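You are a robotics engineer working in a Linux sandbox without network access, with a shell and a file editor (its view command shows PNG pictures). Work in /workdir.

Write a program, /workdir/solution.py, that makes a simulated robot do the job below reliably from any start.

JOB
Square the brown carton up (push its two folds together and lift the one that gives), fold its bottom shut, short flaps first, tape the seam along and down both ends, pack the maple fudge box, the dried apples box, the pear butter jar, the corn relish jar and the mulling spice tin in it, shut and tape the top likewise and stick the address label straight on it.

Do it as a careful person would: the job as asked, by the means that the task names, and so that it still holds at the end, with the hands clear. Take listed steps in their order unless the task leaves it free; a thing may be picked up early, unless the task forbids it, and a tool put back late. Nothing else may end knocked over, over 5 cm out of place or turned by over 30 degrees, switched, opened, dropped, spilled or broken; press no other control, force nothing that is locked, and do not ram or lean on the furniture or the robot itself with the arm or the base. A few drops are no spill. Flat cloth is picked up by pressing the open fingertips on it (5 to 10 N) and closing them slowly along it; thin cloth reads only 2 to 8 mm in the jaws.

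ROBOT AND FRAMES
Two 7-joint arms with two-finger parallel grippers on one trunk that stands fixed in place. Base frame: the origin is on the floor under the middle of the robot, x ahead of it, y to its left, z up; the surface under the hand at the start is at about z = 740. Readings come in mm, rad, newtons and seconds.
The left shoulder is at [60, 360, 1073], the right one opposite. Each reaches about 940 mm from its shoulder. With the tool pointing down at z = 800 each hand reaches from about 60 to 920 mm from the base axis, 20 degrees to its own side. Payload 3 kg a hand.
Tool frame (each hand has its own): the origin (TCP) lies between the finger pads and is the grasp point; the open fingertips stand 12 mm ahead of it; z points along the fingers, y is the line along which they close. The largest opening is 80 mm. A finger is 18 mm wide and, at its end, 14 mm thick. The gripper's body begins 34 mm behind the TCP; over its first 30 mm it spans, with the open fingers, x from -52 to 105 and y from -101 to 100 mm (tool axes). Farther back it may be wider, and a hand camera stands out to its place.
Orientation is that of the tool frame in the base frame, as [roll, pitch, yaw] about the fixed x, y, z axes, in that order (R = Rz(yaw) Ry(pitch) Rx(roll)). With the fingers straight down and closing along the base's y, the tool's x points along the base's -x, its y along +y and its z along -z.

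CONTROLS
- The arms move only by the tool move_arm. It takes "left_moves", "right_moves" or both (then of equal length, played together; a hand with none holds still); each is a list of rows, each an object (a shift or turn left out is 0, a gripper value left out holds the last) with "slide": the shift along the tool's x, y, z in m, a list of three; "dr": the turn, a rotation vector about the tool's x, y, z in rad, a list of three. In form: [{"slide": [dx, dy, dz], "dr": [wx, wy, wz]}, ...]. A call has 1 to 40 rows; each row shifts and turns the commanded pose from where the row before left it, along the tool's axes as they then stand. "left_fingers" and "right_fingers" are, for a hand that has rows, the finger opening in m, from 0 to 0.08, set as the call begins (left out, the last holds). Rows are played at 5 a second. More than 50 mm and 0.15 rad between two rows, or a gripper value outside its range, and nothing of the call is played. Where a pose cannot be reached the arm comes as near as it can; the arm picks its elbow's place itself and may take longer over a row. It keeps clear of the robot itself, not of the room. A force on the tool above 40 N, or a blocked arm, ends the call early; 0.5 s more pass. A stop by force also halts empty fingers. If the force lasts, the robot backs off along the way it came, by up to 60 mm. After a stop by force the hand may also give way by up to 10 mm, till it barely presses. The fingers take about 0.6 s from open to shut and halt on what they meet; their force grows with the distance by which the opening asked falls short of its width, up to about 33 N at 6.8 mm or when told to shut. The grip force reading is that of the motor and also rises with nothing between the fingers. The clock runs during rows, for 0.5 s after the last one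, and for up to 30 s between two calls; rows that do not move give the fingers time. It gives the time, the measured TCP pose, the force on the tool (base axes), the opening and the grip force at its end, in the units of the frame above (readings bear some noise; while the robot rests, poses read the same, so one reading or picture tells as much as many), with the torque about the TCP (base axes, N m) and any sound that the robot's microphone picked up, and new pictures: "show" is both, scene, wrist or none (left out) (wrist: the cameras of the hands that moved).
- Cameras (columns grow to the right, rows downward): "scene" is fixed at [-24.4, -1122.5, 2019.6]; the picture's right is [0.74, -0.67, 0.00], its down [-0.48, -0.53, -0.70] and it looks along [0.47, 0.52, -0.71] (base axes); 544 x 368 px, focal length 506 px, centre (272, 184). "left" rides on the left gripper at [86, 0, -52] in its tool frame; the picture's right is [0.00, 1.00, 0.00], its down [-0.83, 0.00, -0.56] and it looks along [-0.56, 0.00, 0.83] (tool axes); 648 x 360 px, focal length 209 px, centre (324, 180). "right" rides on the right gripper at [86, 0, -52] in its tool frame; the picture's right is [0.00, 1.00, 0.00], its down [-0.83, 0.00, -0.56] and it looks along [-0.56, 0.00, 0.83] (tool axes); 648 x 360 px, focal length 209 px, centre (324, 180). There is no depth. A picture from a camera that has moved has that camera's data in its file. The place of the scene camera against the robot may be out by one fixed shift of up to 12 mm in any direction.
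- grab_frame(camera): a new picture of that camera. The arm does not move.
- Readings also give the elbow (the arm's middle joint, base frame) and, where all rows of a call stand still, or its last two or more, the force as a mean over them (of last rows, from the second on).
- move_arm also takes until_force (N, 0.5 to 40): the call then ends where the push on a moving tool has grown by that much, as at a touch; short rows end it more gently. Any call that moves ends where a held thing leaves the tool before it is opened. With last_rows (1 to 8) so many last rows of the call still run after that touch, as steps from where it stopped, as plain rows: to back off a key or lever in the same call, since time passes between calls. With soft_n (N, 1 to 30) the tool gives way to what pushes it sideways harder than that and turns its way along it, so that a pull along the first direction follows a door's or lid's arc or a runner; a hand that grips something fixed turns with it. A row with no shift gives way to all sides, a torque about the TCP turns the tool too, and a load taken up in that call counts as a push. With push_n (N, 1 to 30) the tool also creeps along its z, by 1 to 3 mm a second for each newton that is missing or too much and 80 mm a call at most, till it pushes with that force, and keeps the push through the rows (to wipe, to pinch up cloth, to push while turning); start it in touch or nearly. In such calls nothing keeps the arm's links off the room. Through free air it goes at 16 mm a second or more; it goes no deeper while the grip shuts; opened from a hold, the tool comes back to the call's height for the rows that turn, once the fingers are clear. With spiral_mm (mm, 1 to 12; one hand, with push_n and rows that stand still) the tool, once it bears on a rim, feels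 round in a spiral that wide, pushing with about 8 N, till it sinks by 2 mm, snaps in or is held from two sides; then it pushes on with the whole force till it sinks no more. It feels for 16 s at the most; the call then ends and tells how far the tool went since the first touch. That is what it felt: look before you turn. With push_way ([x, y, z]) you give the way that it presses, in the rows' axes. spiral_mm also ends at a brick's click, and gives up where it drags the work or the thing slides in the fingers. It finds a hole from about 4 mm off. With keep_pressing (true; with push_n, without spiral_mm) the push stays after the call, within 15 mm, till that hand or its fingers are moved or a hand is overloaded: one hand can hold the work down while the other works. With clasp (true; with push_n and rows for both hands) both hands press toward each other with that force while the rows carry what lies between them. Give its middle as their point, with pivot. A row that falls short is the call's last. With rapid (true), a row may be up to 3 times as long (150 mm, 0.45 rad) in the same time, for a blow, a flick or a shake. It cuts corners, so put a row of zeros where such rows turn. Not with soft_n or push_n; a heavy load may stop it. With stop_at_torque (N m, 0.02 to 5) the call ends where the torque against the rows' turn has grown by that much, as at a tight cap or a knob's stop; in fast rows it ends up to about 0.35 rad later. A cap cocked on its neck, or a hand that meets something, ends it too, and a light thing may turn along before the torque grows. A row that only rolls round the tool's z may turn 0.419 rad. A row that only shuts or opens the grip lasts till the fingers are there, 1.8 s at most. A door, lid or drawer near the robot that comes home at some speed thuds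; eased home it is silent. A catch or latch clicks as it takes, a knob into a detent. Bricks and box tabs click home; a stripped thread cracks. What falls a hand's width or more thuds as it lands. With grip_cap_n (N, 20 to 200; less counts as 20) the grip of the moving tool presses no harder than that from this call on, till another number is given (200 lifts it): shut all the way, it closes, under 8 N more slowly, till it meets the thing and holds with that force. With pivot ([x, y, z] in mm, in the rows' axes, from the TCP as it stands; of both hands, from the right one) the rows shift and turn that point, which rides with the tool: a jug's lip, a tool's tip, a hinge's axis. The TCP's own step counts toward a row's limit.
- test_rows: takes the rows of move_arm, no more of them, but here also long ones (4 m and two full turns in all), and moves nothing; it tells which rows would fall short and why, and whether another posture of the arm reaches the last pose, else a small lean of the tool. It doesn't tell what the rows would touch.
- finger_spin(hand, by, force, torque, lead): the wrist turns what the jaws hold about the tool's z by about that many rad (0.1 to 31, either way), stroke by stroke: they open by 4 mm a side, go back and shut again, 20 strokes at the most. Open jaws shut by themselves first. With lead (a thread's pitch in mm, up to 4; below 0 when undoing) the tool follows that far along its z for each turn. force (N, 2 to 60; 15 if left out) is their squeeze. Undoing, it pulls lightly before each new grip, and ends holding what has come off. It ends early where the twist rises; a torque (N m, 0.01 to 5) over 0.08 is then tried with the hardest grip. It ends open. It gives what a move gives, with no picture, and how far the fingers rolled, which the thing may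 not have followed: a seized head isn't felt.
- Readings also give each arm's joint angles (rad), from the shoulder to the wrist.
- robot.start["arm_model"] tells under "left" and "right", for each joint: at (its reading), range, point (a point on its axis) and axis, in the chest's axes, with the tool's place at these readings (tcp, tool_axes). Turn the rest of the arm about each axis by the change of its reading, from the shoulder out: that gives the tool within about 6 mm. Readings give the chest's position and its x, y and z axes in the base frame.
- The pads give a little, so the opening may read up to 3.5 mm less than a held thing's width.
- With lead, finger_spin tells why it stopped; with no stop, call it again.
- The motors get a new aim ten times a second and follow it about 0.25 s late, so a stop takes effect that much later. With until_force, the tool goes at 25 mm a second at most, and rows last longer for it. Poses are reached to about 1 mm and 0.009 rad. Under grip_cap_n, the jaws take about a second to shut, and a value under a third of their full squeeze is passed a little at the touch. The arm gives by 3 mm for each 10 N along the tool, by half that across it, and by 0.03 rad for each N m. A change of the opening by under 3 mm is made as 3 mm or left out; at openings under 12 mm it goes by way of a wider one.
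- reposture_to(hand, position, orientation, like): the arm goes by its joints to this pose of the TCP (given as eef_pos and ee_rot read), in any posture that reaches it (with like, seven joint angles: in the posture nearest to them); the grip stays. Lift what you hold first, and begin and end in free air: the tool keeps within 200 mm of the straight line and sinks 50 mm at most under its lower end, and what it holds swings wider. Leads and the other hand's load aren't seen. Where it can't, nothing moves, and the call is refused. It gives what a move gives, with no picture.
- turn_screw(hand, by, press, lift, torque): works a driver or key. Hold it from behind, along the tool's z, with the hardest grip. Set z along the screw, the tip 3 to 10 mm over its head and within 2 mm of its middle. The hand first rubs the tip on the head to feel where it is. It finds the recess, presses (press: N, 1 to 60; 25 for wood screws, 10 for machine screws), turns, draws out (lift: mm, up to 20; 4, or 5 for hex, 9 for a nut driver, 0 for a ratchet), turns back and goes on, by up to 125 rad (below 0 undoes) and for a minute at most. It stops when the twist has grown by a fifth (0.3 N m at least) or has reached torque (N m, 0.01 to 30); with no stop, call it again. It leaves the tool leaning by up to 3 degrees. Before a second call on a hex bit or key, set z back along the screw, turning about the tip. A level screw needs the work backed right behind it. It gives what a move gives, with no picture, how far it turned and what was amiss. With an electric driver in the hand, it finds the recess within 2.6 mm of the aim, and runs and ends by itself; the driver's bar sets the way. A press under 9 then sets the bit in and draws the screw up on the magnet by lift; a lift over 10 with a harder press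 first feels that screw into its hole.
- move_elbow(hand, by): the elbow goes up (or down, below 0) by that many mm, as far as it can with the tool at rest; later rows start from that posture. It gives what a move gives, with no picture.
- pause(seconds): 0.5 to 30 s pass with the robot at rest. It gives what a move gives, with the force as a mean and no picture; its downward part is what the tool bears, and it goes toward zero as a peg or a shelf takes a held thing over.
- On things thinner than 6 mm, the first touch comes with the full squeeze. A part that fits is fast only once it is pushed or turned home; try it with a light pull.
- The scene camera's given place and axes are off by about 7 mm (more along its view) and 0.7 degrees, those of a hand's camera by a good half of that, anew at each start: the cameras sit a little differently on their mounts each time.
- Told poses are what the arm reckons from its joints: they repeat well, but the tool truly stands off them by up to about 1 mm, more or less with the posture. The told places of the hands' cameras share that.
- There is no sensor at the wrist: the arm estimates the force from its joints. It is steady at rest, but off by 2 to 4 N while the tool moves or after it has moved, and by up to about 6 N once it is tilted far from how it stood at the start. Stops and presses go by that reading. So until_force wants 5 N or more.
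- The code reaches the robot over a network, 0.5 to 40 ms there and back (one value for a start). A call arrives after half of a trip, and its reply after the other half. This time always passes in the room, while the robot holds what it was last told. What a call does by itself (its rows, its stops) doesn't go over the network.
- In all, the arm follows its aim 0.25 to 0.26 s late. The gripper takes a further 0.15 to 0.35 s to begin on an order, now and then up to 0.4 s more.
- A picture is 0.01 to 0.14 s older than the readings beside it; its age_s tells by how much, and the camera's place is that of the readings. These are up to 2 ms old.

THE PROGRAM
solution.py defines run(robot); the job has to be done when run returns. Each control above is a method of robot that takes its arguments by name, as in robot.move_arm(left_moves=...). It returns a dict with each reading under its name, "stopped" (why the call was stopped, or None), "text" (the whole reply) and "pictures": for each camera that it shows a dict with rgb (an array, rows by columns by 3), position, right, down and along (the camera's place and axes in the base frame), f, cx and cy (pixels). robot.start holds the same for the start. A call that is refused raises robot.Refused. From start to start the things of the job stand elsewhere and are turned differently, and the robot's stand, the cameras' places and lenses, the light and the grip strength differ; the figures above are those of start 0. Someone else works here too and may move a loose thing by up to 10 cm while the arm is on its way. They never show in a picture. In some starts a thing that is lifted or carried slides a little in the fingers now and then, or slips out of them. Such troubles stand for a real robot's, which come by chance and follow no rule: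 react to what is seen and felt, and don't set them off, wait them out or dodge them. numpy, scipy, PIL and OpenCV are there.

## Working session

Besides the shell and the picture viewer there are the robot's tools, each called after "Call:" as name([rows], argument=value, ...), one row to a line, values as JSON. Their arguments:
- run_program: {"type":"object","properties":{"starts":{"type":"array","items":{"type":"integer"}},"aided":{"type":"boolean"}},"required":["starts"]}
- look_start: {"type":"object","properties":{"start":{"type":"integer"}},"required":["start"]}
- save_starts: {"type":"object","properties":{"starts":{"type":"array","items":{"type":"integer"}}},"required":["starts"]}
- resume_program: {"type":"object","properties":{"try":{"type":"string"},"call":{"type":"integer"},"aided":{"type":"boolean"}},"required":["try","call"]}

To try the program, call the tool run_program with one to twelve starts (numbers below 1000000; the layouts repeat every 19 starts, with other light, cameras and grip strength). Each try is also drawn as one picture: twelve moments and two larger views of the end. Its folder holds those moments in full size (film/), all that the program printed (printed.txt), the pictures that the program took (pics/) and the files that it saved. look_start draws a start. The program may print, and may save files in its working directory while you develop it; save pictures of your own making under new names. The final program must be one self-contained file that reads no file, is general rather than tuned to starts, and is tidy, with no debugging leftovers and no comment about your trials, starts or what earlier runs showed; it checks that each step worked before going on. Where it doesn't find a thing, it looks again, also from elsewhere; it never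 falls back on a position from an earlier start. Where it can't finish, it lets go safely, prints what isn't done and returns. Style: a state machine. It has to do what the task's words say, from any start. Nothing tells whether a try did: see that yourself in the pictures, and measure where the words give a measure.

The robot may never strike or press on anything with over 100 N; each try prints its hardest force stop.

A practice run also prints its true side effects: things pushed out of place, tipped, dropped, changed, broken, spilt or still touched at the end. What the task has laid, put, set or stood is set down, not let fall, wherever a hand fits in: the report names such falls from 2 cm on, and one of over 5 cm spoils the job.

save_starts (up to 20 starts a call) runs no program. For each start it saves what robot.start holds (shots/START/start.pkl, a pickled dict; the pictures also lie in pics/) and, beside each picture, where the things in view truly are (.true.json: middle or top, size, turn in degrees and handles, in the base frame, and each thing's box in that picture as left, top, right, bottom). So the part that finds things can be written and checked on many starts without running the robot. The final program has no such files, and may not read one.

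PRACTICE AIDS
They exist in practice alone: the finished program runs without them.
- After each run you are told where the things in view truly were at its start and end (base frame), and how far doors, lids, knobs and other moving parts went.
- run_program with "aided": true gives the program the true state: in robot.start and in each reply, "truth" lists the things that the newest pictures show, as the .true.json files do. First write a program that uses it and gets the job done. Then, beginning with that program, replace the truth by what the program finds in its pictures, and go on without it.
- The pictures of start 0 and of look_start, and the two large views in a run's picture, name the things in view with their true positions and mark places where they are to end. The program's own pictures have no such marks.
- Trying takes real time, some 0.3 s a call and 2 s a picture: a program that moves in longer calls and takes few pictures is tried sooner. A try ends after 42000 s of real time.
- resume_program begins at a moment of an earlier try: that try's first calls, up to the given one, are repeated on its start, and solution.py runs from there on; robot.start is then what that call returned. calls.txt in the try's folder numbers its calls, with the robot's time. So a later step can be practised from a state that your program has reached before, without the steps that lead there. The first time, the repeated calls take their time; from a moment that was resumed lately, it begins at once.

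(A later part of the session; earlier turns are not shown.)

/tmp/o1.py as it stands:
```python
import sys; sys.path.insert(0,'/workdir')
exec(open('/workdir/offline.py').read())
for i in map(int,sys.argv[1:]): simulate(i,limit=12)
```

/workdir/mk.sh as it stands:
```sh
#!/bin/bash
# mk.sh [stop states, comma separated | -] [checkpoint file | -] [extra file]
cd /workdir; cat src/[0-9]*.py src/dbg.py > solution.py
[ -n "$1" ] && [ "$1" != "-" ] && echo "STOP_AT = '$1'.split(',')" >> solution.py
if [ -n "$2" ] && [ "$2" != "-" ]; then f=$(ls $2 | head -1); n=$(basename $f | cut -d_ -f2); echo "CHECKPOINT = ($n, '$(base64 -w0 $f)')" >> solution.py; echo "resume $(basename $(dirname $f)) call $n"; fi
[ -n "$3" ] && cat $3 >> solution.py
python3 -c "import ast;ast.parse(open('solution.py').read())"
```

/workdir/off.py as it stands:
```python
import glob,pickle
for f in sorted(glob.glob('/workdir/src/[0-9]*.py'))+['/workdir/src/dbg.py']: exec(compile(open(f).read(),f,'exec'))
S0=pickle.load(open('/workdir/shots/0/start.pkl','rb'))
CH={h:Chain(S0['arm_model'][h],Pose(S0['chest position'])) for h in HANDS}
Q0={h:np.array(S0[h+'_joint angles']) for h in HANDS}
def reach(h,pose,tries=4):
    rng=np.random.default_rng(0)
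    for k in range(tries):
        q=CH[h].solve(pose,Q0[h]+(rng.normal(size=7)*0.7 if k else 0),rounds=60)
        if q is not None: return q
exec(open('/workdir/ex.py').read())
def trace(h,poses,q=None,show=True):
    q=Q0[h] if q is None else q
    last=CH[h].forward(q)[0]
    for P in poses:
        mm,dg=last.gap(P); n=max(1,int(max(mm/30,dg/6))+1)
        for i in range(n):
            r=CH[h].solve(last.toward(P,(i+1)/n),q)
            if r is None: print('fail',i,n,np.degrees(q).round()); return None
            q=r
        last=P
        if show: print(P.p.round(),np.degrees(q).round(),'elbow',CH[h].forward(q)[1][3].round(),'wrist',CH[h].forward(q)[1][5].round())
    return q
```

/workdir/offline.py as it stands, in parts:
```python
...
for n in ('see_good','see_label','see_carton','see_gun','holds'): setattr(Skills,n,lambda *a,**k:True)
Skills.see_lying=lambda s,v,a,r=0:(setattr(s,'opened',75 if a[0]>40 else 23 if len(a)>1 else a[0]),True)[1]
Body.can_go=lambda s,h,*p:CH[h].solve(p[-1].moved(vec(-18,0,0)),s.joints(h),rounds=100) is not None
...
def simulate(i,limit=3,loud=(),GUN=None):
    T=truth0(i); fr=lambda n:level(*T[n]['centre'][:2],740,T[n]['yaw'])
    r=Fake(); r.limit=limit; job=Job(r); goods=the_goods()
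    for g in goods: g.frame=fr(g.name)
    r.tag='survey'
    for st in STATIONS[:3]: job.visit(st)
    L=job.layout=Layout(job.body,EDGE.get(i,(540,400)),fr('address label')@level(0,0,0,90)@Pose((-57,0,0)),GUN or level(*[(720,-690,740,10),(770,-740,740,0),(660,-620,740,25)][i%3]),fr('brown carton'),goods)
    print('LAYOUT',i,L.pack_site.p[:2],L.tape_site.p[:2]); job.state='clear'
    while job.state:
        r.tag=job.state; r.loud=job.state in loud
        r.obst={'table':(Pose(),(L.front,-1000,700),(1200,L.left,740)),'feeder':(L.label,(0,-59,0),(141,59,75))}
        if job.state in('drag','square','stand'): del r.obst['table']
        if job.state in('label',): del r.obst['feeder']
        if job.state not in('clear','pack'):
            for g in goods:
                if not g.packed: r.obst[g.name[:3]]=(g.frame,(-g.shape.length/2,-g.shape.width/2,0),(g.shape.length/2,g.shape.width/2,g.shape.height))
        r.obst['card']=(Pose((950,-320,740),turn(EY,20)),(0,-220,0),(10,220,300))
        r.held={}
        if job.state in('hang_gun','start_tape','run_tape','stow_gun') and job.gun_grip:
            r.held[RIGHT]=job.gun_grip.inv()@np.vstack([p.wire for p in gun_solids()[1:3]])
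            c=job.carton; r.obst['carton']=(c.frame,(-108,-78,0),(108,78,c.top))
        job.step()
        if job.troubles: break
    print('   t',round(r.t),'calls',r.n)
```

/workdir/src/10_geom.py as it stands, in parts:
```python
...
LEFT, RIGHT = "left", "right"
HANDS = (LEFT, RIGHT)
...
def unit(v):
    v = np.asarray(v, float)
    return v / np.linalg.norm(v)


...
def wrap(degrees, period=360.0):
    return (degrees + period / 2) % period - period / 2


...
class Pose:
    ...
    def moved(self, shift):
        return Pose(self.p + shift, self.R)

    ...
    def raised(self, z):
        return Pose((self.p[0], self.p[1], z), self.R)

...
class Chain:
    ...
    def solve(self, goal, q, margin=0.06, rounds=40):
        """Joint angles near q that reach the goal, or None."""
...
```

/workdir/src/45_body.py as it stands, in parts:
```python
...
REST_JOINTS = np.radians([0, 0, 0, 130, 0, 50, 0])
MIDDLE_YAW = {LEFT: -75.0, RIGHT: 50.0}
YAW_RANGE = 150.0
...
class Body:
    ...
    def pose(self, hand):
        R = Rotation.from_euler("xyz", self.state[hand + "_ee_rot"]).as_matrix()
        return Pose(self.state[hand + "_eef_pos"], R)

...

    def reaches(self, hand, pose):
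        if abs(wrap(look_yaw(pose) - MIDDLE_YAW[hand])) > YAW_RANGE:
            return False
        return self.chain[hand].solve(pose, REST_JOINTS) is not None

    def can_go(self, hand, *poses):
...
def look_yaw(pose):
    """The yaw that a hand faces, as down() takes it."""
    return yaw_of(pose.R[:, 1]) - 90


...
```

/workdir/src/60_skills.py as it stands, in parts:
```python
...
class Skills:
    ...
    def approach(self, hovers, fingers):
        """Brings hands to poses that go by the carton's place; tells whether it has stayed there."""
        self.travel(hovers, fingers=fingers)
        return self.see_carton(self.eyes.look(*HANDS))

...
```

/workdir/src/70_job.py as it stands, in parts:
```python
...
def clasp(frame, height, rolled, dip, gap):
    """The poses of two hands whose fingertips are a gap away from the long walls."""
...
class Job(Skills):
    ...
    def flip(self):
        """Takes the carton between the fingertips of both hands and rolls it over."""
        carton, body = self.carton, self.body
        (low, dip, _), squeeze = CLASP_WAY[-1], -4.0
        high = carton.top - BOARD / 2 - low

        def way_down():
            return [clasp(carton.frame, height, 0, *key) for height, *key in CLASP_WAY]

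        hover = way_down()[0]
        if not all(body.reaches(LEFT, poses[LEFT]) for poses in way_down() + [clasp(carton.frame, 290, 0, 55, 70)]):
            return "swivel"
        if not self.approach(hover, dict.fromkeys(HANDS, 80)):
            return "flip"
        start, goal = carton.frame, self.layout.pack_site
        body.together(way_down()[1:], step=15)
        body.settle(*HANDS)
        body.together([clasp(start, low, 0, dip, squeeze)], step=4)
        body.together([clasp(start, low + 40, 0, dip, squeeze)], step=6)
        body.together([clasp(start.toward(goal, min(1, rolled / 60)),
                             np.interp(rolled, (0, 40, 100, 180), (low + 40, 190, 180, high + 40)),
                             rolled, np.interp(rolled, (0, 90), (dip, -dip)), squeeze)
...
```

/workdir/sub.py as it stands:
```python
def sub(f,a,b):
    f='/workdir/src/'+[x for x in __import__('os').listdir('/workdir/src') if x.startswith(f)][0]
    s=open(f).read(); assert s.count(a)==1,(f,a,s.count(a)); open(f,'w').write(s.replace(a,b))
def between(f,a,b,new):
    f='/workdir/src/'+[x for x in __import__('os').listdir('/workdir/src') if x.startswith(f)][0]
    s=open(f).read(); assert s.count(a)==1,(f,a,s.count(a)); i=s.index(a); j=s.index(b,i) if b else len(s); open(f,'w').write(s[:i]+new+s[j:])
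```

```bash
cd /workdir && cat > /tmp/e.py <<'EOF'
from sub import *
sub('70', '''        hover = way_down()[0]
        if not all(body.reaches(LEFT, poses[LEFT]) for poses in way_down() + [clasp(carton.frame, 290, 0, 55, 70)]):
            return "swivel"
        if not self.approach(hover, dict.fromkeys(HANDS, 80)):
''', '''        left = [poses[LEFT] for poses in way_down()]
        if not all(body.reaches(LEFT, pose) for pose in (left[0].raised(self.free_height), *left)):
            return "swivel"
        if not self.approach(way_down()[0], dict.fromkeys(HANDS, 80)):
''')
EOF
python3 /tmp/e.py; sed -i "s/75 if a\[0\]>40 else 23 if len(a)>1 else a\[0\]/88 if max(a)>95 else 23 if len(a)>1 else a[0]/; s/print('LAYOUT',i,L.pack_site.p\[:2\]/print('LAYOUT',i,L.first_site.p[:2],L.pack_site.p[:2]/; s/print('   t',round(r.t),'calls',r.n)/print('   t',round(r.t),'calls',r.n,'swivel',job.visits['swivel'],dict(job.troubles))/" offline.py
cat fake.py | sed -n '/def _parts/,/def log_call/p' | head -70
(python3 /tmp/o1.py 0 1 2 3 4 5 6 7 8 9 > /tmp/oa.txt 2>&1 &  python3 /tmp/o1.py 10 11 12 13 14 15 16 17 18 > /tmp/ob.txt 2>&1; wait); cat /tmp/oa.txt /tmp/ob.txt | grep -v "run_tape\|stow_gun\|check_tape" | cut -c1-170 | head -90
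```

```text
def _parts(w):
    h=w/2
    return [((-10,h,-12),(10,h+15,12)),((-10,-h-15,-12),(10,-h,12)),((-10,h,-37),(10,h+26,-12)),((-10,-h-26,-37),(10,-h,-12)),
      ((-17,-102,-58),(17,102,-37)),((-25,-102,-80),(25,102,-58)),((-31,-102,-102),(31,102,-80)),((-52,-15,-82),(-28,15,-48)),((75,-16,-88),(112,16,-52)),((30,-16,-106),(100,16,-80))]
PN=['tip','tip','fing','fing','body1','body2','body3','black','cam','bracket']
def _pts(lo,hi,s=9):
    ax=[np.linspace(a,b,max(2,int((b-a)/s)+1)) for a,b in zip(lo,hi)]
    g=np.array(list(itertools.product(*ax))); on=((g==lo)|(g==hi)).any(1); return g[on]
_C={}
def hand_pts(w):
    w=round(w)
    if w not in _C:
        ps=[_pts(np.array(a,float),np.array(b,float)) for a,b in _parts(w)]
        _C[w]=(np.vstack(ps),np.concatenate([[n]*len(p) for n,p in zip(PN,ps)]))
    return _C[w]
def boxd(P,lo,hi):
    d=np.maximum(np.array(lo)-P,P-np.array(hi)); return np.linalg.norm(np.maximum(d,0),axis=1)+np.minimum(d.max(1),0)
def balls(h,q):
    T,pt,ax=CH[h].forward(q); out=[]
    for z in (-140,-170,-205,-235): out.append((T.at(0,0,z),46 if z>-150 else 52,'wrist'))
    out.append((pt[5],62,'j6'))
    el=pt[3]
    for s in np.linspace(0.15,1,7): out.append((pt[5]+(el-pt[5])*s,58+12*s,'fore'))
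    for s in np.linspace(0.2,1,4): out.append((el+(pt[0]-el)*s,72,'upper'))
    return out
class Fake:
    Refused=Exception
    def __init__(s,q=None,w=(80,80)):
        s.q=dict(q or Q0); s.w=dict(zip(HANDS,w)); s.cmd={h:CH[h].forward(s.q[h])[0] for h in HANDS}; s.n=0; s.t=0
        s.obst={}; s.held={}; s.tag=''; s.limit=12
        s.start=dict(s.reply(),arm_model=S0['arm_model']); s.start['chest position']=S0['chest position']
    def reply(s):
        r={'stopped':None,'text':'','time_s':s.t,'pictures':{c:None for c in ('left','right','scene')}}
        for h in HANDS:
            r[h+'_eef_pos']=s.cmd[h].p; r[h+'_ee_rot']=Rotation.from_matrix(s.cmd[h].R).as_euler('xyz'); r[h+'_contact_force']=np.zeros(3); r[h+'_width']=s.w[h]; r[h+'_joint angles']=s.q[h]
        return r
    def check(s,worst):
        def note(k,d): worst[k]=min(worst.get(k,1e9),d)
        W={}; Bl={h:balls(h,s.q[h]) for h in HANDS}
        for h in HANDS:
            p,n=hand_pts(s.w[h]); 
            if h in s.held: p=np.vstack([p,s.held[h]]); n=np.concatenate([n,['held']*len(s.held[h])])
            W[h]=(s.cmd[h]@p,n)
        for h,o in ((LEFT,RIGHT),(RIGHT,LEFT)):
            P,n=W[h]; Q=s.cmd[o].inv()@P
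            if np.linalg.norm(s.cmd[h].p-s.cmd[o].p)<600:
                for (lo,hi),m in zip(_parts(s.w[o]),PN):
                    d=boxd(Q,lo,hi); i=d.argmin(); note('%s%s-%s%s'%(h[0].upper(),n[i],o[0].upper(),m),d[i])
            for c,r,m in Bl[o]:
                d=np.linalg.norm(P-c,axis=1)-r; i=d.argmin(); note('%s%s-%s%s'%(h[0].upper(),n[i],o[0].upper(),m),d[i])
            for name,(F,lo,hi) in s.obst.items():
                k=~np.isin(n,['tip']); d=boxd(F.inv()@P[k],lo,hi); i=d.argmin(); note('%s%s-%s'%(h[0].upper(),n[k][i],name),d[i])
                for c,r,m in Bl[h]: note('%s%s-%s'%(h[0].upper(),m,name),boxd((F.inv()@c)[None],lo,hi)[0]-r)
        for c,r,m in Bl[LEFT]:
            for c2,r2,m2 in Bl[RIGHT]: note('L%s-R%s'%(m,m2),np.linalg.norm(c-c2)-r-r2)
    def move_arm(s,**k):
        s.n+=1; worst={}; fails=[]
        n=len(k.get('left_moves') or k.get('right_moves'))
        for h in HANDS:
            if h+'_fingers' in k: s.w[h]=k[h+'_fingers']*1000
        for i in range(n):
            for h in HANDS:
                if h+'_moves' in k:
                    r=k[h+'_moves'][i]; s.cmd[h]=s.cmd[h]@Pose(np.array(r['slide'])*1000,Rotation.from_rotvec(r['dr']).as_matrix())
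                    q=CH[h].solve(s.cmd[h],s.q[h])
                    if q is None: fails.append(h[0].upper()+str(i))
                    else: s.q[h]=q
            s.check(worst)
        s.t+=n*0.2+0.5
        bad=sorted((d,k) for k,d in worst.items() if d<s.limit)[:5]
LAYOUT 0 [636. -70.] [636. -70.] [ 622. -170.]
  64 square L[-4 56 35 103 -4 19 -71] R[-2 21 10 120 -6 40 -78]  Lcam-map:11
  65 square L[12 51 20 98 -10 28 -57] R[-8 30 7 121 -7 30 -86]  Lcam-map:11
  120 long_flaps L[43 29 2 107 -26 19 39]  Rbody1-Lfing:9 Lfing-Rbody1:9
  121 long_flaps R[-5 19 -8 137 105 85 -156]  Rbody2-Lbody1:6 Lbody1-Rbody2:8
  137 start_tape R[-14 54 11 63 89 69 114] UNREACH R19..R26/27 
  275 long_flaps R[-20 45 28 115 99 65 -161]  Rcam-table:9
  276 long_flaps L[36 32 -3 85 2 63 -74]  Rcam-table:9
  277 long_flaps L[2 44 13 96 54 61 -131]  Rcam-table:9
  278 long_flaps L[9 39 17 98 57 56 -124]  Rcam-table:9
  279 long_flaps L[15 25 7 99 32 58 -103]  Rcam-table:9
  280 long_flaps L[59 22 -26 125 -2 8 22]  Rcam-table:9
  281 long_flaps L[64 33 -25 119 -1 5 30]  Rbody1-Lfing:9 Lfing-Rbody1:9 Rcam-table:9
  282 long_flaps R[-26 40 25 121 94 70 -160]  Rbody2-Lbody1:6 Lbody1-Rbody2:8
  300 start_tape R[-12 78 10 43 88 71 115] UNREACH R20..R20/27 
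  355 wipe L[55 41 -15 97 4 14 15] R[1 18 0 136 105 55 -152]  Lbody1-Rtip:10 Lbody1-Rfing:11 Rtip-Lbody1:11
The parcel is done.
   t 881 calls 376 swivel 0 {}
LAYOUT 1 [636. -70.] [626. -70.] [ 622. -170.]
  44 clear L[7 57 30 82 -33 50 19]  Lbody1-feeder:6
  124 long_flaps L[43 29 2 107 -26 19 39]  Rbody1-Lfing:9 Lfing-Rbody1:9
  125 long_flaps R[-5 19 -8 137 105 85 -156]  Rbody2-Lbody1:6 Lbody1-Rbody2:8
  149 start_tape R[-13 54 9 63 90 69 114] UNREACH R19..R26/27 
  208 flip L[-6 58 27 88 58 65 45] R[-7 35 13 125 102 61 20]  Lbody2-feeder:9
  209 flip L[-7 58 27 88 58 66 45] R[-8 34 12 126 101 62 20]  Lbody2-feeder:6
  295 long_flaps R[-19 43 26 117 100 66 -162]  Rcam-table:9
  296 long_flaps L[47 32 -16 88 9 62 -78]  Rcam-table:9
  297 long_flaps L[13 42 0 97 63 66 -135]  Rcam-table:9
  298 long_flaps L[20 36 4 100 66 60 -127]  Rcam-table:9
  299 long_flaps L[27 24 -6 101 39 59 -107]  Rcam-table:9
  300 long_flaps L[68 22 -33 127 9 8 15]  Rcam-table:9
  301 long_flaps L[70 34 -29 120 11 5 21]  Rbody1-Lfing:9 Lfing-Rbody1:9 Rcam-table:9
  302 long_flaps R[-25 38 23 123 95 72 -161]  Rbody2-Lbody1:6 Lbody1-Rbody2:8
  328 start_tape R[-12 78 9 43 89 71 115] UNREACH R20..R20/27 
  391 wipe L[30 41 11 94 -39 19 43] R[1 18 0 136 105 55 -152]  Lbody1-Rtip:10 Lbody1-Rfing:11 Rtip-Lbody1:11
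The parcel is done.
   t 945 calls 412 swivel 0 {}
LAYOUT 2 [626. -70.] [626. -70.] [ 622. -170.]
  7 clear L[18 72 1 51 0 41 46]  Lbody1-feeder:9
  8 clear L[18 72 1 51 0 41 46]  Lbody1-feeder:9
  25 clear L[27 61 8 69 -9 50 86]  Lbody1-feeder:0
  26 clear L[27 61 8 69 -9 50 86]  Lbody1-feeder:0
  27 clear L[27 58 8 70 -9 52 86]  Lbody1-feeder:0
  111 long_flaps L[43 29 2 107 -26 19 39]  Rbody1-Lfing:9 Lfing-Rbody1:9
  112 long_flaps R[-4 19 -10 137 105 86 -156]  Rbody2-Lbody1:6 Lbody1-Rbody2:8
  128 start_tape R[-13 54 11 63 89 69 114] UNREACH R19..R26/27 
  266 long_flaps R[-19 43 26 117 100 66 -162]  Rcam-table:9
  267 long_flaps L[45 31 -14 88 8 62 -78]  Rcam-table:9
  268 long_flaps L[12 42 2 97 62 65 -135]  Rcam-table:9
  269 long_flaps L[19 36 5 100 65 60 -127]  Rcam-table:9
  270 long_flaps L[26 24 -5 101 38 59 -107]  Rcam-table:9
  271 long_flaps L[67 22 -32 127 7 8 16]  Rcam-table:9
  272 long_flaps L[70 33 -28 121 9 5 23]  Rbody1-Lfing:9 Lfing-Rbody1:9 Rcam-table:9
  273 long_flaps R[-25 38 23 123 95 72 -161]  Rbody2-Lbody1:6 Lbody1-Rbody2:8
  291 start_tape R[-12 78 10 43 88 71 115] UNREACH R20..R20/27 
  346 wipe L[31 41 11 94 -38 19 42] R[1 18 0 136 105 55 -152]  Lbody1-Rtip:10 Lbody1-Rfing:11 Rtip-Lbody1:11
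The parcel is done.
   t 868 calls 367 swivel 0 {}
LAYOUT 3 [636. -70.] [616. -70.] [ 622. -170.]
  7 clear L[15 55 7 80 -8 46 -1]  Lblack-feeder:3
  8 clear L[15 55 7 80 -8 46 -1]  Lblack-feeder:3
  9 clear L[15 52 7 81 -7 47 -1]  Lblack-feeder:9
  36 clear R[17 76 5 39 -6 55 2]  Rbody1-feeder:11
  37 clear R[17 51 4 88 -7 31 7]  Rbody1-feeder:4
  42 clear L[34 68 -3 65 -21 17 57]  Lfing-feeder:6
  43 clear L[34 68 -3 65 -21 17 57]  Lfing-feeder:11
  44 clear L[34 65 -3 68 -21 17 57]  Lfing-feeder:11
  119 long_flaps L[43 29 2 107 -26 19 39]  Rbody1-Lfing:9 Lfing-Rbody1:9
  120 long_flaps R[-5 19 -8 137 105 85 -156]  Rbody2-Lbody1:6 Lbody1-Rbody2:8
  136 start_tape R[-14 54 11 63 89 69 114] UNREACH R19..R26/27 
  187 flip L[-6 57 28 91 59 64 44] R[-7 34 13 126 102 61 19]  Lbody3-feeder:7
  188 flip L[-7 57 27 91 58 65 44] R[-8 33 12 127 101 62 19]  Lbody3-feeder:5
  274 long_flaps R[-17 41 24 119 102 68 -162]  Rcam-table:9
  275 long_flaps L[33 29 2 90 -1 61 -72]  Rcam-table:9
  276 long_flaps L[0 42 16 101 54 59 -132]  Rcam-table:9
  277 long_flaps L[6 36 21 103 57 53 -125]  Rcam-table:9
  278 long_flaps L[13 22 11 104 32 55 -103]  Rcam-table:9
  279 long_flaps L[57 19 -23 129 -13 8 32]  Rcam-table:9
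  280 long_flaps L[63 31 -24 122 -13 5 40]  Rbody1-Lfing:9 Lfing-Rbody1:9 Rcam-table:9
  281 long_flaps R[-23 37 21 125 96 74 -162]  Rbody2-Lbody1:6 Lbody1-Rbody2:8
  299 start_tape R[-12 78 10 43 88 71 115] UNREACH R20..R20/27 
  354 wipe L[29 41 13 94 -41 20 44] R[1 18 0 136 105 55 -152]  Lbody1-Rtip:10 Lbody1-Rfing:11 Rtip-Lbody1:11
The parcel is done.
   t 889 calls 375 swivel 0 {}
LAYOUT 4 [636. -70.] [636. -70.] [ 622. -170.]
  16 clear L[12 55 17 81 -19 47 -47]  Lbody1-feeder:9
  17 clear L[12 55 17 81 -19 47 -47]  Lbody1-feeder:9
  18 clear L[11 53 17 82 -18 48 -47]  Lbody1-feeder:10
  34 clear L[24 72 15 50 -17 60 -14]  Lbody1-feeder:10
  35 clear L[24 72 15 50 -17 60 -14]  Lbody1-feeder:10
```

```bash
cd /workdir && cat /tmp/oa.txt /tmp/ob.txt | grep -v "run_tape\|stow_gun\|check_tape\|start_tape R" | grep "LAYOUT\|UNREACH\|  t \|:-\|Not done\|Error" | cut -c1-150
```

```text
LAYOUT 0 [636. -70.] [636. -70.] [ 622. -170.]
   t 881 calls 376 swivel 0 {}
LAYOUT 1 [636. -70.] [626. -70.] [ 622. -170.]
   t 945 calls 412 swivel 0 {}
LAYOUT 2 [626. -70.] [626. -70.] [ 622. -170.]
   t 868 calls 367 swivel 0 {}
LAYOUT 3 [636. -70.] [616. -70.] [ 622. -170.]
   t 889 calls 375 swivel 0 {}
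LAYOUT 4 [636. -70.] [636. -70.] [ 622. -170.]
   t 913 calls 399 swivel 0 {}
LAYOUT 5 [636. -70.] [636. -70.] [ 622. -170.]
   t 861 calls 367 swivel 0 {}
LAYOUT 6 [636. -70.] [ 616. -155.] [ 622. -170.]
  68 square L[-4 55 35 105 -4 18 -70] R[-7 20 16 122 -8 39 -76]  Lcam-cor:-4
  69 square L[12 50 20 100 -10 27 -57] R[-13 29 11 122 -11 29 -83]  Lcam-cor:-4
   t 895 calls 380 swivel 0 {}
LAYOUT 7 [636. -70.] [616. -70.] [ 622. -170.]
   t 944 calls 412 swivel 0 {}
LAYOUT 8 [636. -70.] [636. -70.] [ 622. -170.]
   t 901 calls 384 swivel 0 {}
LAYOUT 9 [636. -70.] [636. -70.] [ 622. -170.]
   t 849 calls 358 swivel 0 {}
LAYOUT 10 [636. -70.] [636. -70.] [ 622. -170.]
   t 965 calls 425 swivel 0 {}
LAYOUT 11 [636. -70.] [636. -70.] [ 622. -170.]
   t 902 calls 384 swivel 0 {}
LAYOUT 12 [636. -70.] [631. -75.] [ 622. -170.]
   t 906 calls 389 swivel 0 {}
LAYOUT 13 [666. -70.] [666. -75.] [ 666. -126.]
  16 clear L[14 59 10 79 -19 28 -37]  Lfing-feeder:-6
   t 907 calls 398 swivel 0 {}
LAYOUT 14 [636. -70.] [631. -70.] [ 622. -170.]
   t 848 calls 358 swivel 0 {}
LAYOUT 15 [636. -70.] [ 626. -130.] [ 622. -170.]
   t 885 calls 375 swivel 0 {}
LAYOUT 16 [636. -70.] [636. -70.] [ 622. -170.]
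   t 917 calls 399 swivel 0 {}
LAYOUT 17 [666. -70.] [666. -75.] [ 666. -126.]
   t 863 calls 371 swivel 0 {}
LAYOUT 18 [636. -70.] [636. -70.] [ 622. -170.]
   t 851 calls 358 swivel 0 {}
```

```bash
cd /workdir && cat > /tmp/e.py <<'EOF'
from sub import *
sub('45', '''    def reaches(self, hand, pose):
        if abs(wrap(look_yaw(pose) - MIDDLE_YAW[hand])) > YAW_RANGE:
            return False
        return self.chain[hand].solve(pose, REST_JOINTS) is not None
''', '''    def reaches(self, hand, pose, spare=0.0):
        """Whether a hand reaches a pose with so many mm to spare."""
        if abs(wrap(look_yaw(pose) - MIDDLE_YAW[hand])) > YAW_RANGE:
            return False
        chain = self.chain[hand]
        return chain.solve(pose.moved(unit(pose.p - chain.points[1]) * spare), REST_JOINTS) is not None
''')
sub('70', 'body.reaches(LEFT, pose) for pose in (left[0]', 'body.reaches(LEFT, pose, 15) for pose in (left[0]')
EOF
python3 /tmp/e.py; python3 /tmp/o1.py 13 0 | grep "swivel\|flip" | cut -c1-150; ./mk.sh - -
```

```text
  193 flip L[-1 63 22 76 59 70 49] R[-14 40 20 117 96 56 24]  Lbody3-feeder:6
  194 flip L[-2 63 22 75 58 71 49] R[-15 39 20 118 95 57 23]  Lbody3-feeder:2
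   t 926 calls 405 swivel 1 {}
   t 881 calls 376 swivel 0 {}
```

Call:
run_program(starts=[44,48,51,38,39,40], aided=true)

```text
start 44: the program ran to its end; ended at 1439 s after 612 calls; force stops 0; side effects: maple fudge box was let fall 4 cm into its place; dried apples box was let fall 3 cm into its place; pear butter jar was let fall 3 cm into its place; mulling spice tin was let fall 4 cm into its place; picture: runs/092_start44/film.png
truly, at the start (base frame, mm): brown carton middle [719.0, -239.0, 742.0], turned -113.0 degrees; maple fudge box middle [774.0, -40.0, 758.0], turned -171.0 degrees; brown carton inside top [673.0, -219.0, 818.0], turned -113.0 degrees; dried apples box middle [716.0, 221.0, 762.0], turned -118.0 degrees; pear butter jar middle [659.0, -42.0, 763.0], turned 96.0 degrees; corn relish jar middle [635.0, 53.0, 763.0], turned 104.0 degrees; mulling spice tin middle [722.0, 48.0, 760.0], turned -73.0 degrees; address label middle [809.0, 72.0, 815.0], turned -91.0 degrees; brown carton back bottom flap middle [574.0, -340.0, 751.0], turned to 0.0 degrees (shut 90.0, open 0.0); brown carton right bottom flap middle [565.0, -369.0, 744.0], turned to -0.0 degrees (shut 90.0, open 0.0); brown carton front bottom flap middle [632.0, -202.0, 742.0], turned to 0.0 degrees (shut 90.0, open 0.0); brown carton left bottom flap middle [648.0, -176.0, 748.0], turned to 0.0 degrees (shut 90.0, open 0.0); brown carton back wall middle [660.0, -376.0, 751.0], turned to 178.0 degrees (shut 90.0, open 0.0); brown carton left wall middle [731.0, -211.0, 748.0], turned to 2.0 degrees (shut 90.0, open 0.0); brown carton back top flap middle [746.0, -413.0, 751.0], turned to 0.0 degrees (shut 90.0, open 0.0); label feeder middle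 [835.0, 72.0, 777.0], turned -91.0 degrees
truly, at the end (base frame, mm): brown carton middle [612.0, -231.0, 797.0], turned 152.0 degrees; address label middle [664.0, -141.0, 855.0], turned -117.0 degrees; brown carton front top flap middle [630.0, -197.0, 853.0], turned to 90.2 degrees (shut 90.0, open 0.0); brown carton left top flap middle [705.0, -195.0, 849.0], turned to 89.9 degrees (shut 90.0, open 0.0); brown carton right top flap middle [585.0, -128.0, 849.0], turned to 89.9 degrees (shut 90.0, open 0.0); brown carton left wall middle [739.0, -212.0, 797.0], turned to 87.6 degrees (shut 90.0, open 0.0); brown carton back top flap middle [661.0, -126.0, 853.0], turned to 90.2 degrees (shut 90.0, open 0.0); red tape gun middle [804.0, -609.0, 769.0], turned -7.0 degrees
truly, parts that move: brown carton back bottom flap turns from 90 (shut) to 0 (open) degrees: 0 at the start, -0.5 to 90.3 on the way, 90 at the end; brown carton right bottom flap turns from 90 (shut) to 0 (open) degrees: -0 at the start, -0 to 115 on the way, 89.7 at the end; brown carton front bottom flap turns from 90 (shut) to 0 (open) degrees: 0 at the start, -6 to 90 on the way, 90 at the end; brown carton left bottom flap turns from 90 (shut) to 0 (open) degrees: 0 at the start, 0 to 112.3 on the way, 89.7 at the end; brown carton back wall turns from 90 (shut) to 0 (open) degrees: 178 at the start, 45 to 178 on the way, 92.4 at the end; brown carton left wall turns from 90 (shut) to 0 (open) degrees: 2 at the start, 2 to 135 on the way, 87.6 at the end; brown carton back top flap turns from 90 (shut) to 0 (open) degrees: 0 at the start, -151.9 to 90.3 on the way, 90.2 at the end; brown carton front top flap turns from 90 (shut) to 0 (open) degrees: 0 at the start, -152.3 to 90.3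 on the way, 90.2 at the end
The parcel is done.
ended #612 t=1440

start 48: the program ran to its end; ended at 1579 s after 659 calls; force stops 0; side effects: maple fudge box was let fall 4 cm into its place; pear butter jar was let fall 3 cm into its place; corn relish jar was let fall 3 cm into its place; mulling spice tin was let fall 4 cm into its place; picture: runs/092_start48/film.png
truly, at the start (base frame, mm): brown carton middle [678.0, -311.0, 742.0], turned -74.0 degrees; maple fudge box middle [877.0, -137.0, 758.0], turned 154.0 degrees; brown carton inside top [630.0, -325.0, 818.0], turned -74.0 degrees; dried apples box middle [755.0, 33.0, 762.0], turned -93.0 degrees; pear butter jar middle [680.0, -19.0, 763.0], turned -108.0 degrees; corn relish jar middle [700.0, -102.0, 763.0], turned 22.0 degrees; mulling spice tin middle [712.0, 118.0, 760.0], turned -173.0 degrees; address label middle [862.0, 27.0, 815.0], turned -76.0 degrees; brown carton left bottom flap middle [584.0, -307.0, 748.0], turned to 0.0 degrees (shut 90.0, open 0.0); brown carton front bottom flap middle [588.0, -337.0, 742.0], turned to 0.0 degrees (shut 90.0, open 0.0); label feeder middle [887.0, 34.0, 777.0], turned -76.0 degrees; brown carton left wall middle [670.0, -282.0, 748.0], turned to 2.0 degrees (shut 90.0, open 0.0); brown carton back bottom flap middle [628.0, -481.0, 751.0], turned to 0.0 degrees (shut 90.0, open 0.0); brown carton right bottom flap middle [640.0, -509.0, 744.0], turned to -0.0 degrees (shut 90.0, open 0.0); brown carton left top flap middle [757.0, -258.0, 748.0], turned to 0.0 degrees (shut 90.0, open 0.0); brown carton back wall middle [719.0, -456.0, 751.0], turned to 178.0 degrees (shut 90.0, open 0.0)
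truly, at the end (base frame, mm): brown carton middle [619.0, -244.0, 797.0], turned 142.0 degrees; address label middle [691.0, -168.0, 855.0], turned -129.0 degrees; brown carton front top flap middle [643.0, -214.0, 853.0], turned to 90.2 degrees (shut 90.0, open 0.0); brown carton left top flap middle [719.0, -226.0, 849.0], turned to 89.9 degrees (shut 90.0, open 0.0); brown carton right top flap middle [612.0, -140.0, 849.0], turned to 89.9 degrees (shut 90.0, open 0.0); brown carton left wall middle [749.0, -249.0, 797.0], turned to 88.6 degrees (shut 90.0, open 0.0); brown carton back top flap middle [688.0, -151.0, 853.0], turned to 90.2 degrees (shut 90.0, open 0.0); brown carton right wall middle [581.0, -117.0, 797.0], turned to 88.6 degrees (shut 90.0, open 0.0)
truly, parts that move: brown carton left bottom flap turns from 90 (shut) to 0 (open) degrees: 0 at the start, 0 to 111.4 on the way, 89.7 at the end; brown carton front bottom flap turns from 90 (shut) to 0 (open) degrees: 0 at the start, -5.1 to 90.2 on the way, 90 at the end; brown carton left wall turns from 90 (shut) to 0 (open) degrees: 2 at the start, 2 to 111.5 on the way, 88.6 at the end; brown carton back bottom flap turns from 90 (shut) to 0 (open) degrees: 0 at the start, -0.4 to 90.3 on the way, 90 at the end; brown carton right bottom flap turns from 90 (shut) to 0 (open) degrees: -0 at the start, -0 to 115.1 on the way, 89.7 at the end; brown carton left top flap turns from 90 (shut) to 0 (open) degrees: 0 at the start, 0 to 112.3 on the way, 89.9 at the end; brown carton back wall turns from 90 (shut) to 0 (open) degrees: 178 at the start, 45 to 178 on the way, 91.4 at the end; brown carton right wall turns from 90 (shut) to 0 (open) degrees: 2 at the start, 2 to 135 on the way, 88.6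 at the end
clear: a move was cut short: stopped in row 9 (left hand): the held thing left the tool; the commanded pose is now the measured one
clear: a move was cut short: stopped in row 4 (left hand): the held thing left the tool; the commanded pose is now the measured one
recover: the pear butter jar has slipped out
clear: a move was cut short: stopped in row 9 (left hand): the held thing left the tool; the commanded pose is now the measured one
The parcel is done.
ended #659 t=1579

start 51: the program ran to its end; ended at 1677 s after 745 calls; force stops 0; side effects: maple fudge box was let fall 4 cm into its place; corn relish jar was let fall 3 cm into its place; mulling spice tin was let fall 2 cm into its place; picture: runs/092_start51/film.png
truly, at the start (base frame, mm): brown carton middle [743.0, -163.0, 742.0], turned -98.0 degrees; maple fudge box middle [773.0, 67.0, 758.0], turned -69.0 degrees; brown carton inside top [694.0, -156.0, 818.0], turned -98.0 degrees; dried apples box middle [728.0, 201.0, 762.0], turned -74.0 degrees; pear butter jar middle [656.0, -2.0, 763.0], turned 32.0 degrees; corn relish jar middle [678.0, 300.0, 763.0], turned 165.0 degrees; mulling spice tin middle [674.0, 88.0, 760.0], turned -64.0 degrees; address label middle [894.0, 60.0, 815.0], turned -60.0 degrees; brown carton back bottom flap middle [629.0, -298.0, 751.0], turned to 0.0 degrees (shut 90.0, open 0.0); brown carton front bottom flap middle [650.0, -150.0, 742.0], turned to 0.0 degrees (shut 90.0, open 0.0); brown carton left bottom flap middle [658.0, -121.0, 748.0], turned to 0.0 degrees (shut 90.0, open 0.0); brown carton back wall middle [722.0, -312.0, 751.0], turned to 178.0 degrees (shut 90.0, open 0.0); brown carton left wall middle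 [747.0, -133.0, 748.0], turned to 2.0 degrees (shut 90.0, open 0.0); brown carton back top flap middle [815.0, -325.0, 751.0], turned to 0.0 degrees (shut 90.0, open 0.0); brown carton front top flap middle [836.0, -176.0, 742.0], turned to 0.0 degrees (shut 90.0, open 0.0); brown carton left top flap middle [836.0, -146.0, 748.0], turned to 0.0 degrees (shut 90.0, open 0.0)
truly, at the end (base frame, mm): brown carton middle [719.0, -267.0, 797.0], turned 174.0 degrees; address label middle [729.0, -163.0, 855.0], turned -95.0 degrees; brown carton front top flap middle [723.0, -229.0, 853.0], turned to 90.1 degrees (shut 90.0, open 0.0); brown carton right top flap middle [656.0, -182.0, 849.0], turned to 89.9 degrees (shut 90.0, open 0.0); brown carton right wall middle [618.0, -179.0, 797.0], turned to 87.5 degrees (shut 90.0, open 0.0); brown carton back top flap middle [725.0, -152.0, 853.0], turned to 90.2 degrees (shut 90.0, open 0.0); red tape gun middle [815.0, -622.0, 769.0], turned -3.0 degrees
truly, parts that move: brown carton back bottom flap turns from 90 (shut) to 0 (open) degrees: 0 at the start, -0.7 to 90.3 on the way, 90 at the end; brown carton front bottom flap turns from 90 (shut) to 0 (open) degrees: 0 at the start, -3.6 to 90.1 on the way, 90 at the end; brown carton left bottom flap turns from 90 (shut) to 0 (open) degrees: 0 at the start, 0 to 111.7 on the way, 89.7 at the end; brown carton back wall turns from 90 (shut) to 0 (open) degrees: 178 at the start, 45.4 to 178 on the way, 92.5 at the end; brown carton left wall turns from 90 (shut) to 0 (open) degrees: 2 at the start, 2 to 97.9 on the way, 87.5 at the end; brown carton back top flap turns from 90 (shut) to 0 (open) degrees: 0 at the start, -149.8 to 90.3 on the way, 90.2 at the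 end; brown carton front top flap turns from 90 (shut) to 0 (open) degrees: 0 at the start, -151.2 to 90.3 on the way, 90.1 at the end; brown carton left top flap turns from 90 (shut) to 0 (open) degrees: 0 at the start, 0 to 112.6 on the way, 89.9 at the end
start tape: the tape does not come off the roll
start tape: the tape does not come off the roll
The parcel is done.
ended #745 t=1678

start 38: the program ran to its end; ended at 814 s after 345 calls; force stops 4, the hardest at 105 N; side effects: none; picture: runs/092_start38/film.png
truly, at the start (base frame, mm): brown carton middle [713.0, -334.0, 742.0], turned -105.0 degrees; maple fudge box middle [730.0, -41.0, 758.0], turned -6.0 degrees; brown carton inside top [665.0, -321.0, 818.0], turned -105.0 degrees; dried apples box middle [689.0, 59.0, 762.0], turned -91.0 degrees; pear butter jar middle [617.0, -113.0, 763.0], turned -144.0 degrees; corn relish jar middle [612.0, 47.0, 763.0], turned -121.0 degrees; mulling spice tin middle [671.0, 160.0, 760.0], turned -81.0 degrees; address label middle [887.0, -43.0, 815.0], turned -117.0 degrees; brown carton back bottom flap middle [584.0, -455.0, 751.0], turned to 0.0 degrees (shut 90.0, open 0.0); brown carton front bottom flap middle [623.0, -310.0, 742.0], turned to 0.0 degrees (shut 90.0, open 0.0); brown carton left bottom flap middle [634.0, -282.0, 748.0], turned to 0.0 degrees (shut 90.0, open 0.0); brown carton right bottom flap middle [580.0, -485.0, 744.0], turned to -0.0 degrees (shut 90.0, open 0.0); brown carton back wall middle [675.0, -479.0, 751.0], turned to 178.0 degrees (shut 90.0, open 0.0); brown carton left wall middle [721.0, -305.0, 748.0], turned to 2.0 degrees (shut 90.0, open 0.0); label feeder middle [910.0, -55.0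, 777.0], turned -117.0 degrees
truly, at the end (base frame, mm): brown carton middle [598.0, -85.0, 871.0], turned -50.0 degrees; maple fudge box middle [802.0, 151.0, 758.0], turned -107.0 degrees; dried apples box middle [779.0, 252.0, 762.0], turned -107.0 degrees; pear butter jar middle [695.0, 196.0, 763.0], turned 151.0 degrees; corn relish jar middle [609.0, 255.0, 763.0], turned 172.0 degrees; mulling spice tin middle [697.0, 264.0, 760.0], turned -148.0 degrees; address label middle [887.0, -43.0, 815.0], turned -117.0 degrees; brown carton left bottom flap middle [589.0, 43.0, 961.0], turned to 0.0 degrees (shut 90.0, open 0.0); brown carton left wall middle [589.0, 43.0, 871.0], turned to 86.8 degrees (shut 90.0, open 0.0); brown carton back bottom flap middle [720.0, 8.0, 965.0], turned to -0.4 degrees (shut 90.0, open 0.0); brown carton left top flap middle [589.0, 43.0, 782.0], turned to 0.0 degrees (shut 90.0, open 0.0); brown carton front bottom flap middle [598.0, -85.0, 965.0], turned to 0.2 degrees (shut 90.0, open 0.0); brown carton back wall middle [720.0, 8.0, 871.0], turned to 93.2 degrees (shut 90.0, open 0.0); brown carton right bottom flap middle [718.0, -107.0, 958.0], turned to 24.3 degrees (shut 90.0, open 0.0); brown carton right wall middle [728.0, -120.0, 871.0], turned to 86.8 degrees (shut 90.0, open 0.0); red tape gun middle [833.0, -622.0, 769.0], turned 18.0 degrees
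truly, parts that move: brown carton back bottom flap turns from 90 (shut) to 0 (open) degrees: 0 at the start, -0.5 to 0.3 on the way, -0.4 at the end; brown carton front bottom flap turns from 90 (shut) to 0 (open) degrees: 0 at the start, -3.5 to 1.5 on the way, 0.2 at the end; brown carton left bottom flap turns from 90 (shut) to 0 (open) degrees: 0 at the start, 0 to 0 on the way, 0 at the end; brown carton right bottom flap turns from 90 (shut) to 0 (open) degrees: -0 at the start, -0 to 44.6 on the way, 24.3 at the end; brown carton back wall turns from 90 (shut) to 0 (open) degrees: 178 at the start, 45 to 178 on the way, 93.2 at the end; brown carton left wall turns from 90 (shut) to 0 (open) degrees: 2 at the start, 2 to 135 on the way, 86.8 at the end; brown carton back top flap turns from 90 (shut) to 0 (open) degrees: 0 at the start, 0 to 1 on the way, 0.9 at the end; brown carton front top flap turns from 90 (shut) to 0 (open) degrees: 0 at the start, -0.8 to 0.2 on the way, -0.1 at the end
bottom short: a move was cut short: out of reach
bottom short: a move was cut short: stopped in row 11 (left hand): the force on the tool passed its limit at 71 N (the readings are from after the stop); the commanded pose is now the measured one
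bottom short: a move was cut short: out of reach
bottom short: a move was cut short: stopped in row 10 (left hand): the force on the tool passed its limit at 105 N (the readings are from after the stop); the commanded pose is now the measured one
bottom short: a move was cut short: stopped in row 11 (left hand): the force on the tool passed its limit at 63 N (the readings are from after the stop); the commanded pose is now the measured one
bottom short: a move was cut short: stopped in row 11 (left hand): the force on the tool passed its limit at 75 N (the readings are from after the stop); the commanded pose is now the measured one
Not done: square the carton up; fold the bottom shut; tape the bottom; pack the goods; fold the top shut; tape the top; stick the label on
ended #345 t=814

start 39: the program ran to its end; ended at 1379 s after 597 calls; force stops 0; side effects: parcel relish on the floor; parcel relish was dropped, not set down; maple fudge box was let fall 4 cm into its place; picture: runs/092_start39/film.png
truly, at the start (base frame, mm): brown carton middle [731.0, -300.0, 742.0], turned -75.0 degrees; maple fudge box middle [741.0, 8.0, 758.0], turned 94.0 degrees; brown carton inside top [683.0, -312.0, 818.0], turned -75.0 degrees; dried apples box middle [610.0, -6.0, 762.0], turned 148.0 degrees; pear butter jar middle [603.0, -142.0, 763.0], turned 79.0 degrees; corn relish jar middle [789.0, -105.0, 763.0], turned 3.0 degrees; mulling spice tin middle [711.0, -102.0, 760.0], turned -16.0 degrees; address label middle [850.0, 20.0, 815.0], turned -72.0 degrees; brown carton left bottom flap middle [636.0, -293.0, 748.0], turned to 0.0 degrees (shut 90.0, open 0.0); brown carton front bottom flap middle [640.0, -324.0, 742.0], turned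 to 0.0 degrees (shut 90.0, open 0.0); brown carton back bottom flap middle [678.0, -469.0, 751.0], turned to 0.0 degrees (shut 90.0, open 0.0); brown carton left wall middle [723.0, -271.0, 748.0], turned to 2.0 degrees (shut 90.0, open 0.0); brown carton right bottom flap middle [690.0, -497.0, 744.0], turned to -0.0 degrees (shut 90.0, open 0.0); brown carton back wall middle [769.0, -445.0, 751.0], turned to 178.0 degrees (shut 90.0, open 0.0); label feeder middle [875.0, 28.0, 777.0], turned -72.0 degrees
truly, at the end (base frame, mm): 
truly, parts that move: brown carton left bottom flap turns from 90 (shut) to 0 (open) degrees: 0 at the start, 0 to 112.5 on the way, 89.7 at the end; brown carton front bottom flap turns from 90 (shut) to 0 (open) degrees: 0 at the start, -3.7 to 90.3 on the way, 90.1 at the end; brown carton back bottom flap turns from 90 (shut) to 0 (open) degrees: 0 at the start, -0.6 to 90.3 on the way, 90.1 at the end; brown carton left wall turns from 90 (shut) to 0 (open) degrees: 2 at the start, 2 to 97.9 on the way, 87.5 at the end; brown carton right bottom flap turns from 90 (shut) to 0 (open) degrees: -0 at the start, -0 to 112.3 on the way, 89.8 at the end; brown carton back wall turns from 90 (shut) to 0 (open) degrees: 178 at the start, 45 to 178 on the way, 92.5 at the end; brown carton left top flap turns from 90 (shut) to 0 (open) degrees: 0 at the start, 0 to 0 on the way, 0 at the end; brown carton front top flap turns from 90 (shut) to 0 (open) degrees: 0 at the start, -151.4 to 1.1 on the way, -77.8 at the end
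pack: a move was cut short: stopped in row 4 (left hand): the held thing left the tool; the commanded pose is now the measured one
pack: a move was cut short: stopped in row 4 (left hand): the held thing left the tool; the commanded pose is now the measured one
recover: the corn relish jar is not in sight
pack: there is no way to move the corn relish jar
pack: there is no way to move the corn relish jar
pack: there is no way to move the corn relish jar
pack: there is no way to move the corn relish jar
Not done: pack the goods; fold the top shut; tape the top; stick the label on
ended #597 t=1379

start 40: the program ran to its end; ended at 1185 s after 538 calls; force stops 0; side effects: none; picture: runs/092_start40/film.png
truly, at the start (base frame, mm): brown carton middle [706.0, -224.0, 742.0], turned -88.0 degrees; maple fudge box middle [692.0, -47.0, 758.0], turned -131.0 degrees; brown carton inside top [657.0, -226.0, 818.0], turned -88.0 degrees; dried apples box middle [848.0, 91.0, 762.0], turned -153.0 degrees; pear butter jar middle [586.0, -48.0, 763.0], turned -94.0 degrees; corn relish jar middle [714.0, 74.0, 763.0], turned -98.0 degrees; mulling spice tin middle [798.0, 224.0, 760.0], turned 32.0 degrees; address label middle [838.0, -44.0, 815.0], turned -98.0 degrees; brown carton left bottom flap middle [615.0, -197.0, 748.0], turned to 0.0 degrees (shut 90.0, open 0.0); brown carton front bottom flap middle [613.0, -228.0, 742.0], turned to 0.0 degrees (shut 90.0, open 0.0); brown carton back bottom flap middle [618.0, -377.0, 751.0], turned to 0.0 degrees (shut 90.0, open 0.0); brown carton left wall middle [705.0, -194.0, 748.0], turned to 2.0 degrees (shut 90.0, open 0.0); brown carton back wall middle [712.0, -374.0, 751.0], turned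 to 178.0 degrees (shut 90.0, open 0.0); brown carton right wall middle [713.0, -404.0, 744.0], turned to 2.0 degrees (shut 90.0, open 0.0); brown carton left top flap middle [795.0, -191.0, 748.0], turned to 0.0 degrees (shut 90.0, open 0.0); brown carton front top flap middle [800.0, -220.0, 742.0], turned to 0.0 degrees (shut 90.0, open 0.0)
truly, at the end (base frame, mm): brown carton middle [633.0, 68.0, 871.0], turned -135.0 degrees; maple fudge box middle [740.0, 332.0, 758.0], turned 73.0 degrees; brown carton inside top [688.0, 14.0, 921.0], turned -135.0 degrees; dried apples box middle [683.0, 254.0, 762.0], turned 74.0 degrees; pear butter jar middle [609.0, 317.0, 763.0], turned -162.0 degrees; corn relish jar middle [597.0, 258.0, 763.0], turned -165.0 degrees; address label middle [838.0, -44.0, 815.0], turned -98.0 degrees; brown carton front bottom flap middle [655.0, 47.0, 951.0], turned to 51.9 degrees (shut 90.0, open 0.0); brown carton left bottom flap middle [733.0, 61.0, 924.0], turned to 88.7 degrees (shut 90.0, open 0.0); brown carton left wall middle [761.0, 87.0, 871.0], turned to 87.5 degrees (shut 90.0, open 0.0); brown carton front top flap middle [632.0, 70.0, 778.0], turned to -3.4 degrees (shut 90.0, open 0.0); brown carton right bottom flap middle [638.0, -38.0, 924.0], turned to 88.7 degrees (shut 90.0, open 0.0); brown carton back bottom flap middle [716.0, -23.0, 950.0], turned to 52.3 degrees (shut 90.0, open 0.0); red tape gun middle [823.0, -589.0, 769.0], turned 21.0 degrees; brown carton left top flap middle [761.0, 87.0, 782.0], turned to 1.2 degrees (shut 90.0, open 0.0); brown carton right wall middle [610.0, -64.0, 871.0], turned to 87.5 degrees (shut 90.0, open 0.0)
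truly, parts that move: brown carton left bottom flap turns from 90 (shut) to 0 (open) degrees: 0 at the start, 0 to 114.6 on the way, 88.7 at the end; brown carton front bottom flap turns from 90 (shut) to 0 (open) degrees: 0 at the start, -3.6 to 88.6 on the way, 51.9 at the end; brown carton back bottom flap turns from 90 (shut) to 0 (open) degrees: 0 at the start, -0.6 to 90.2 on the way, 52.3 at the end; brown carton left wall turns from 90 (shut) to 0 (open) degrees: 2 at the start, 2 to 135 on the way, 87.5 at the end; brown carton back wall turns from 90 (shut) to 0 (open) degrees: 178 at the start, 45 to 178 on the way, 92.5 at the end; brown carton right wall turns from 90 (shut) to 0 (open) degrees: 2 at the start, 2 to 135 on the way, 87.5 at the end; brown carton left top flap turns from 90 (shut) to 0 (open) degrees: 0 at the start, 0 to 1.2 on the way, 1.2 at the end; brown carton front top flap turns from 90 (shut) to 0 (open) degrees: 0 at the start, -3.5 to 1 on the way, -3.4 at the end
start tape: the tape does not come off the roll
run tape: a move was cut short: stopped in row 13 (left hand): the held thing left the tool; the commanded pose is now the measured one
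recover: the carton does not stand where it did
recover: the carton does not stand where it did
long flaps: a move was cut short: out of reach
long flaps: a move was cut short: out of reach
recover: the carton does not stand where it did
recover: the carton does not stand where it did
recover: the carton does not stand where it did
recover: the carton does not stand where it did
Not done: tape the bottom; pack the goods; fold the top shut; tape the top; stick the label on
ended #538 t=1184
```

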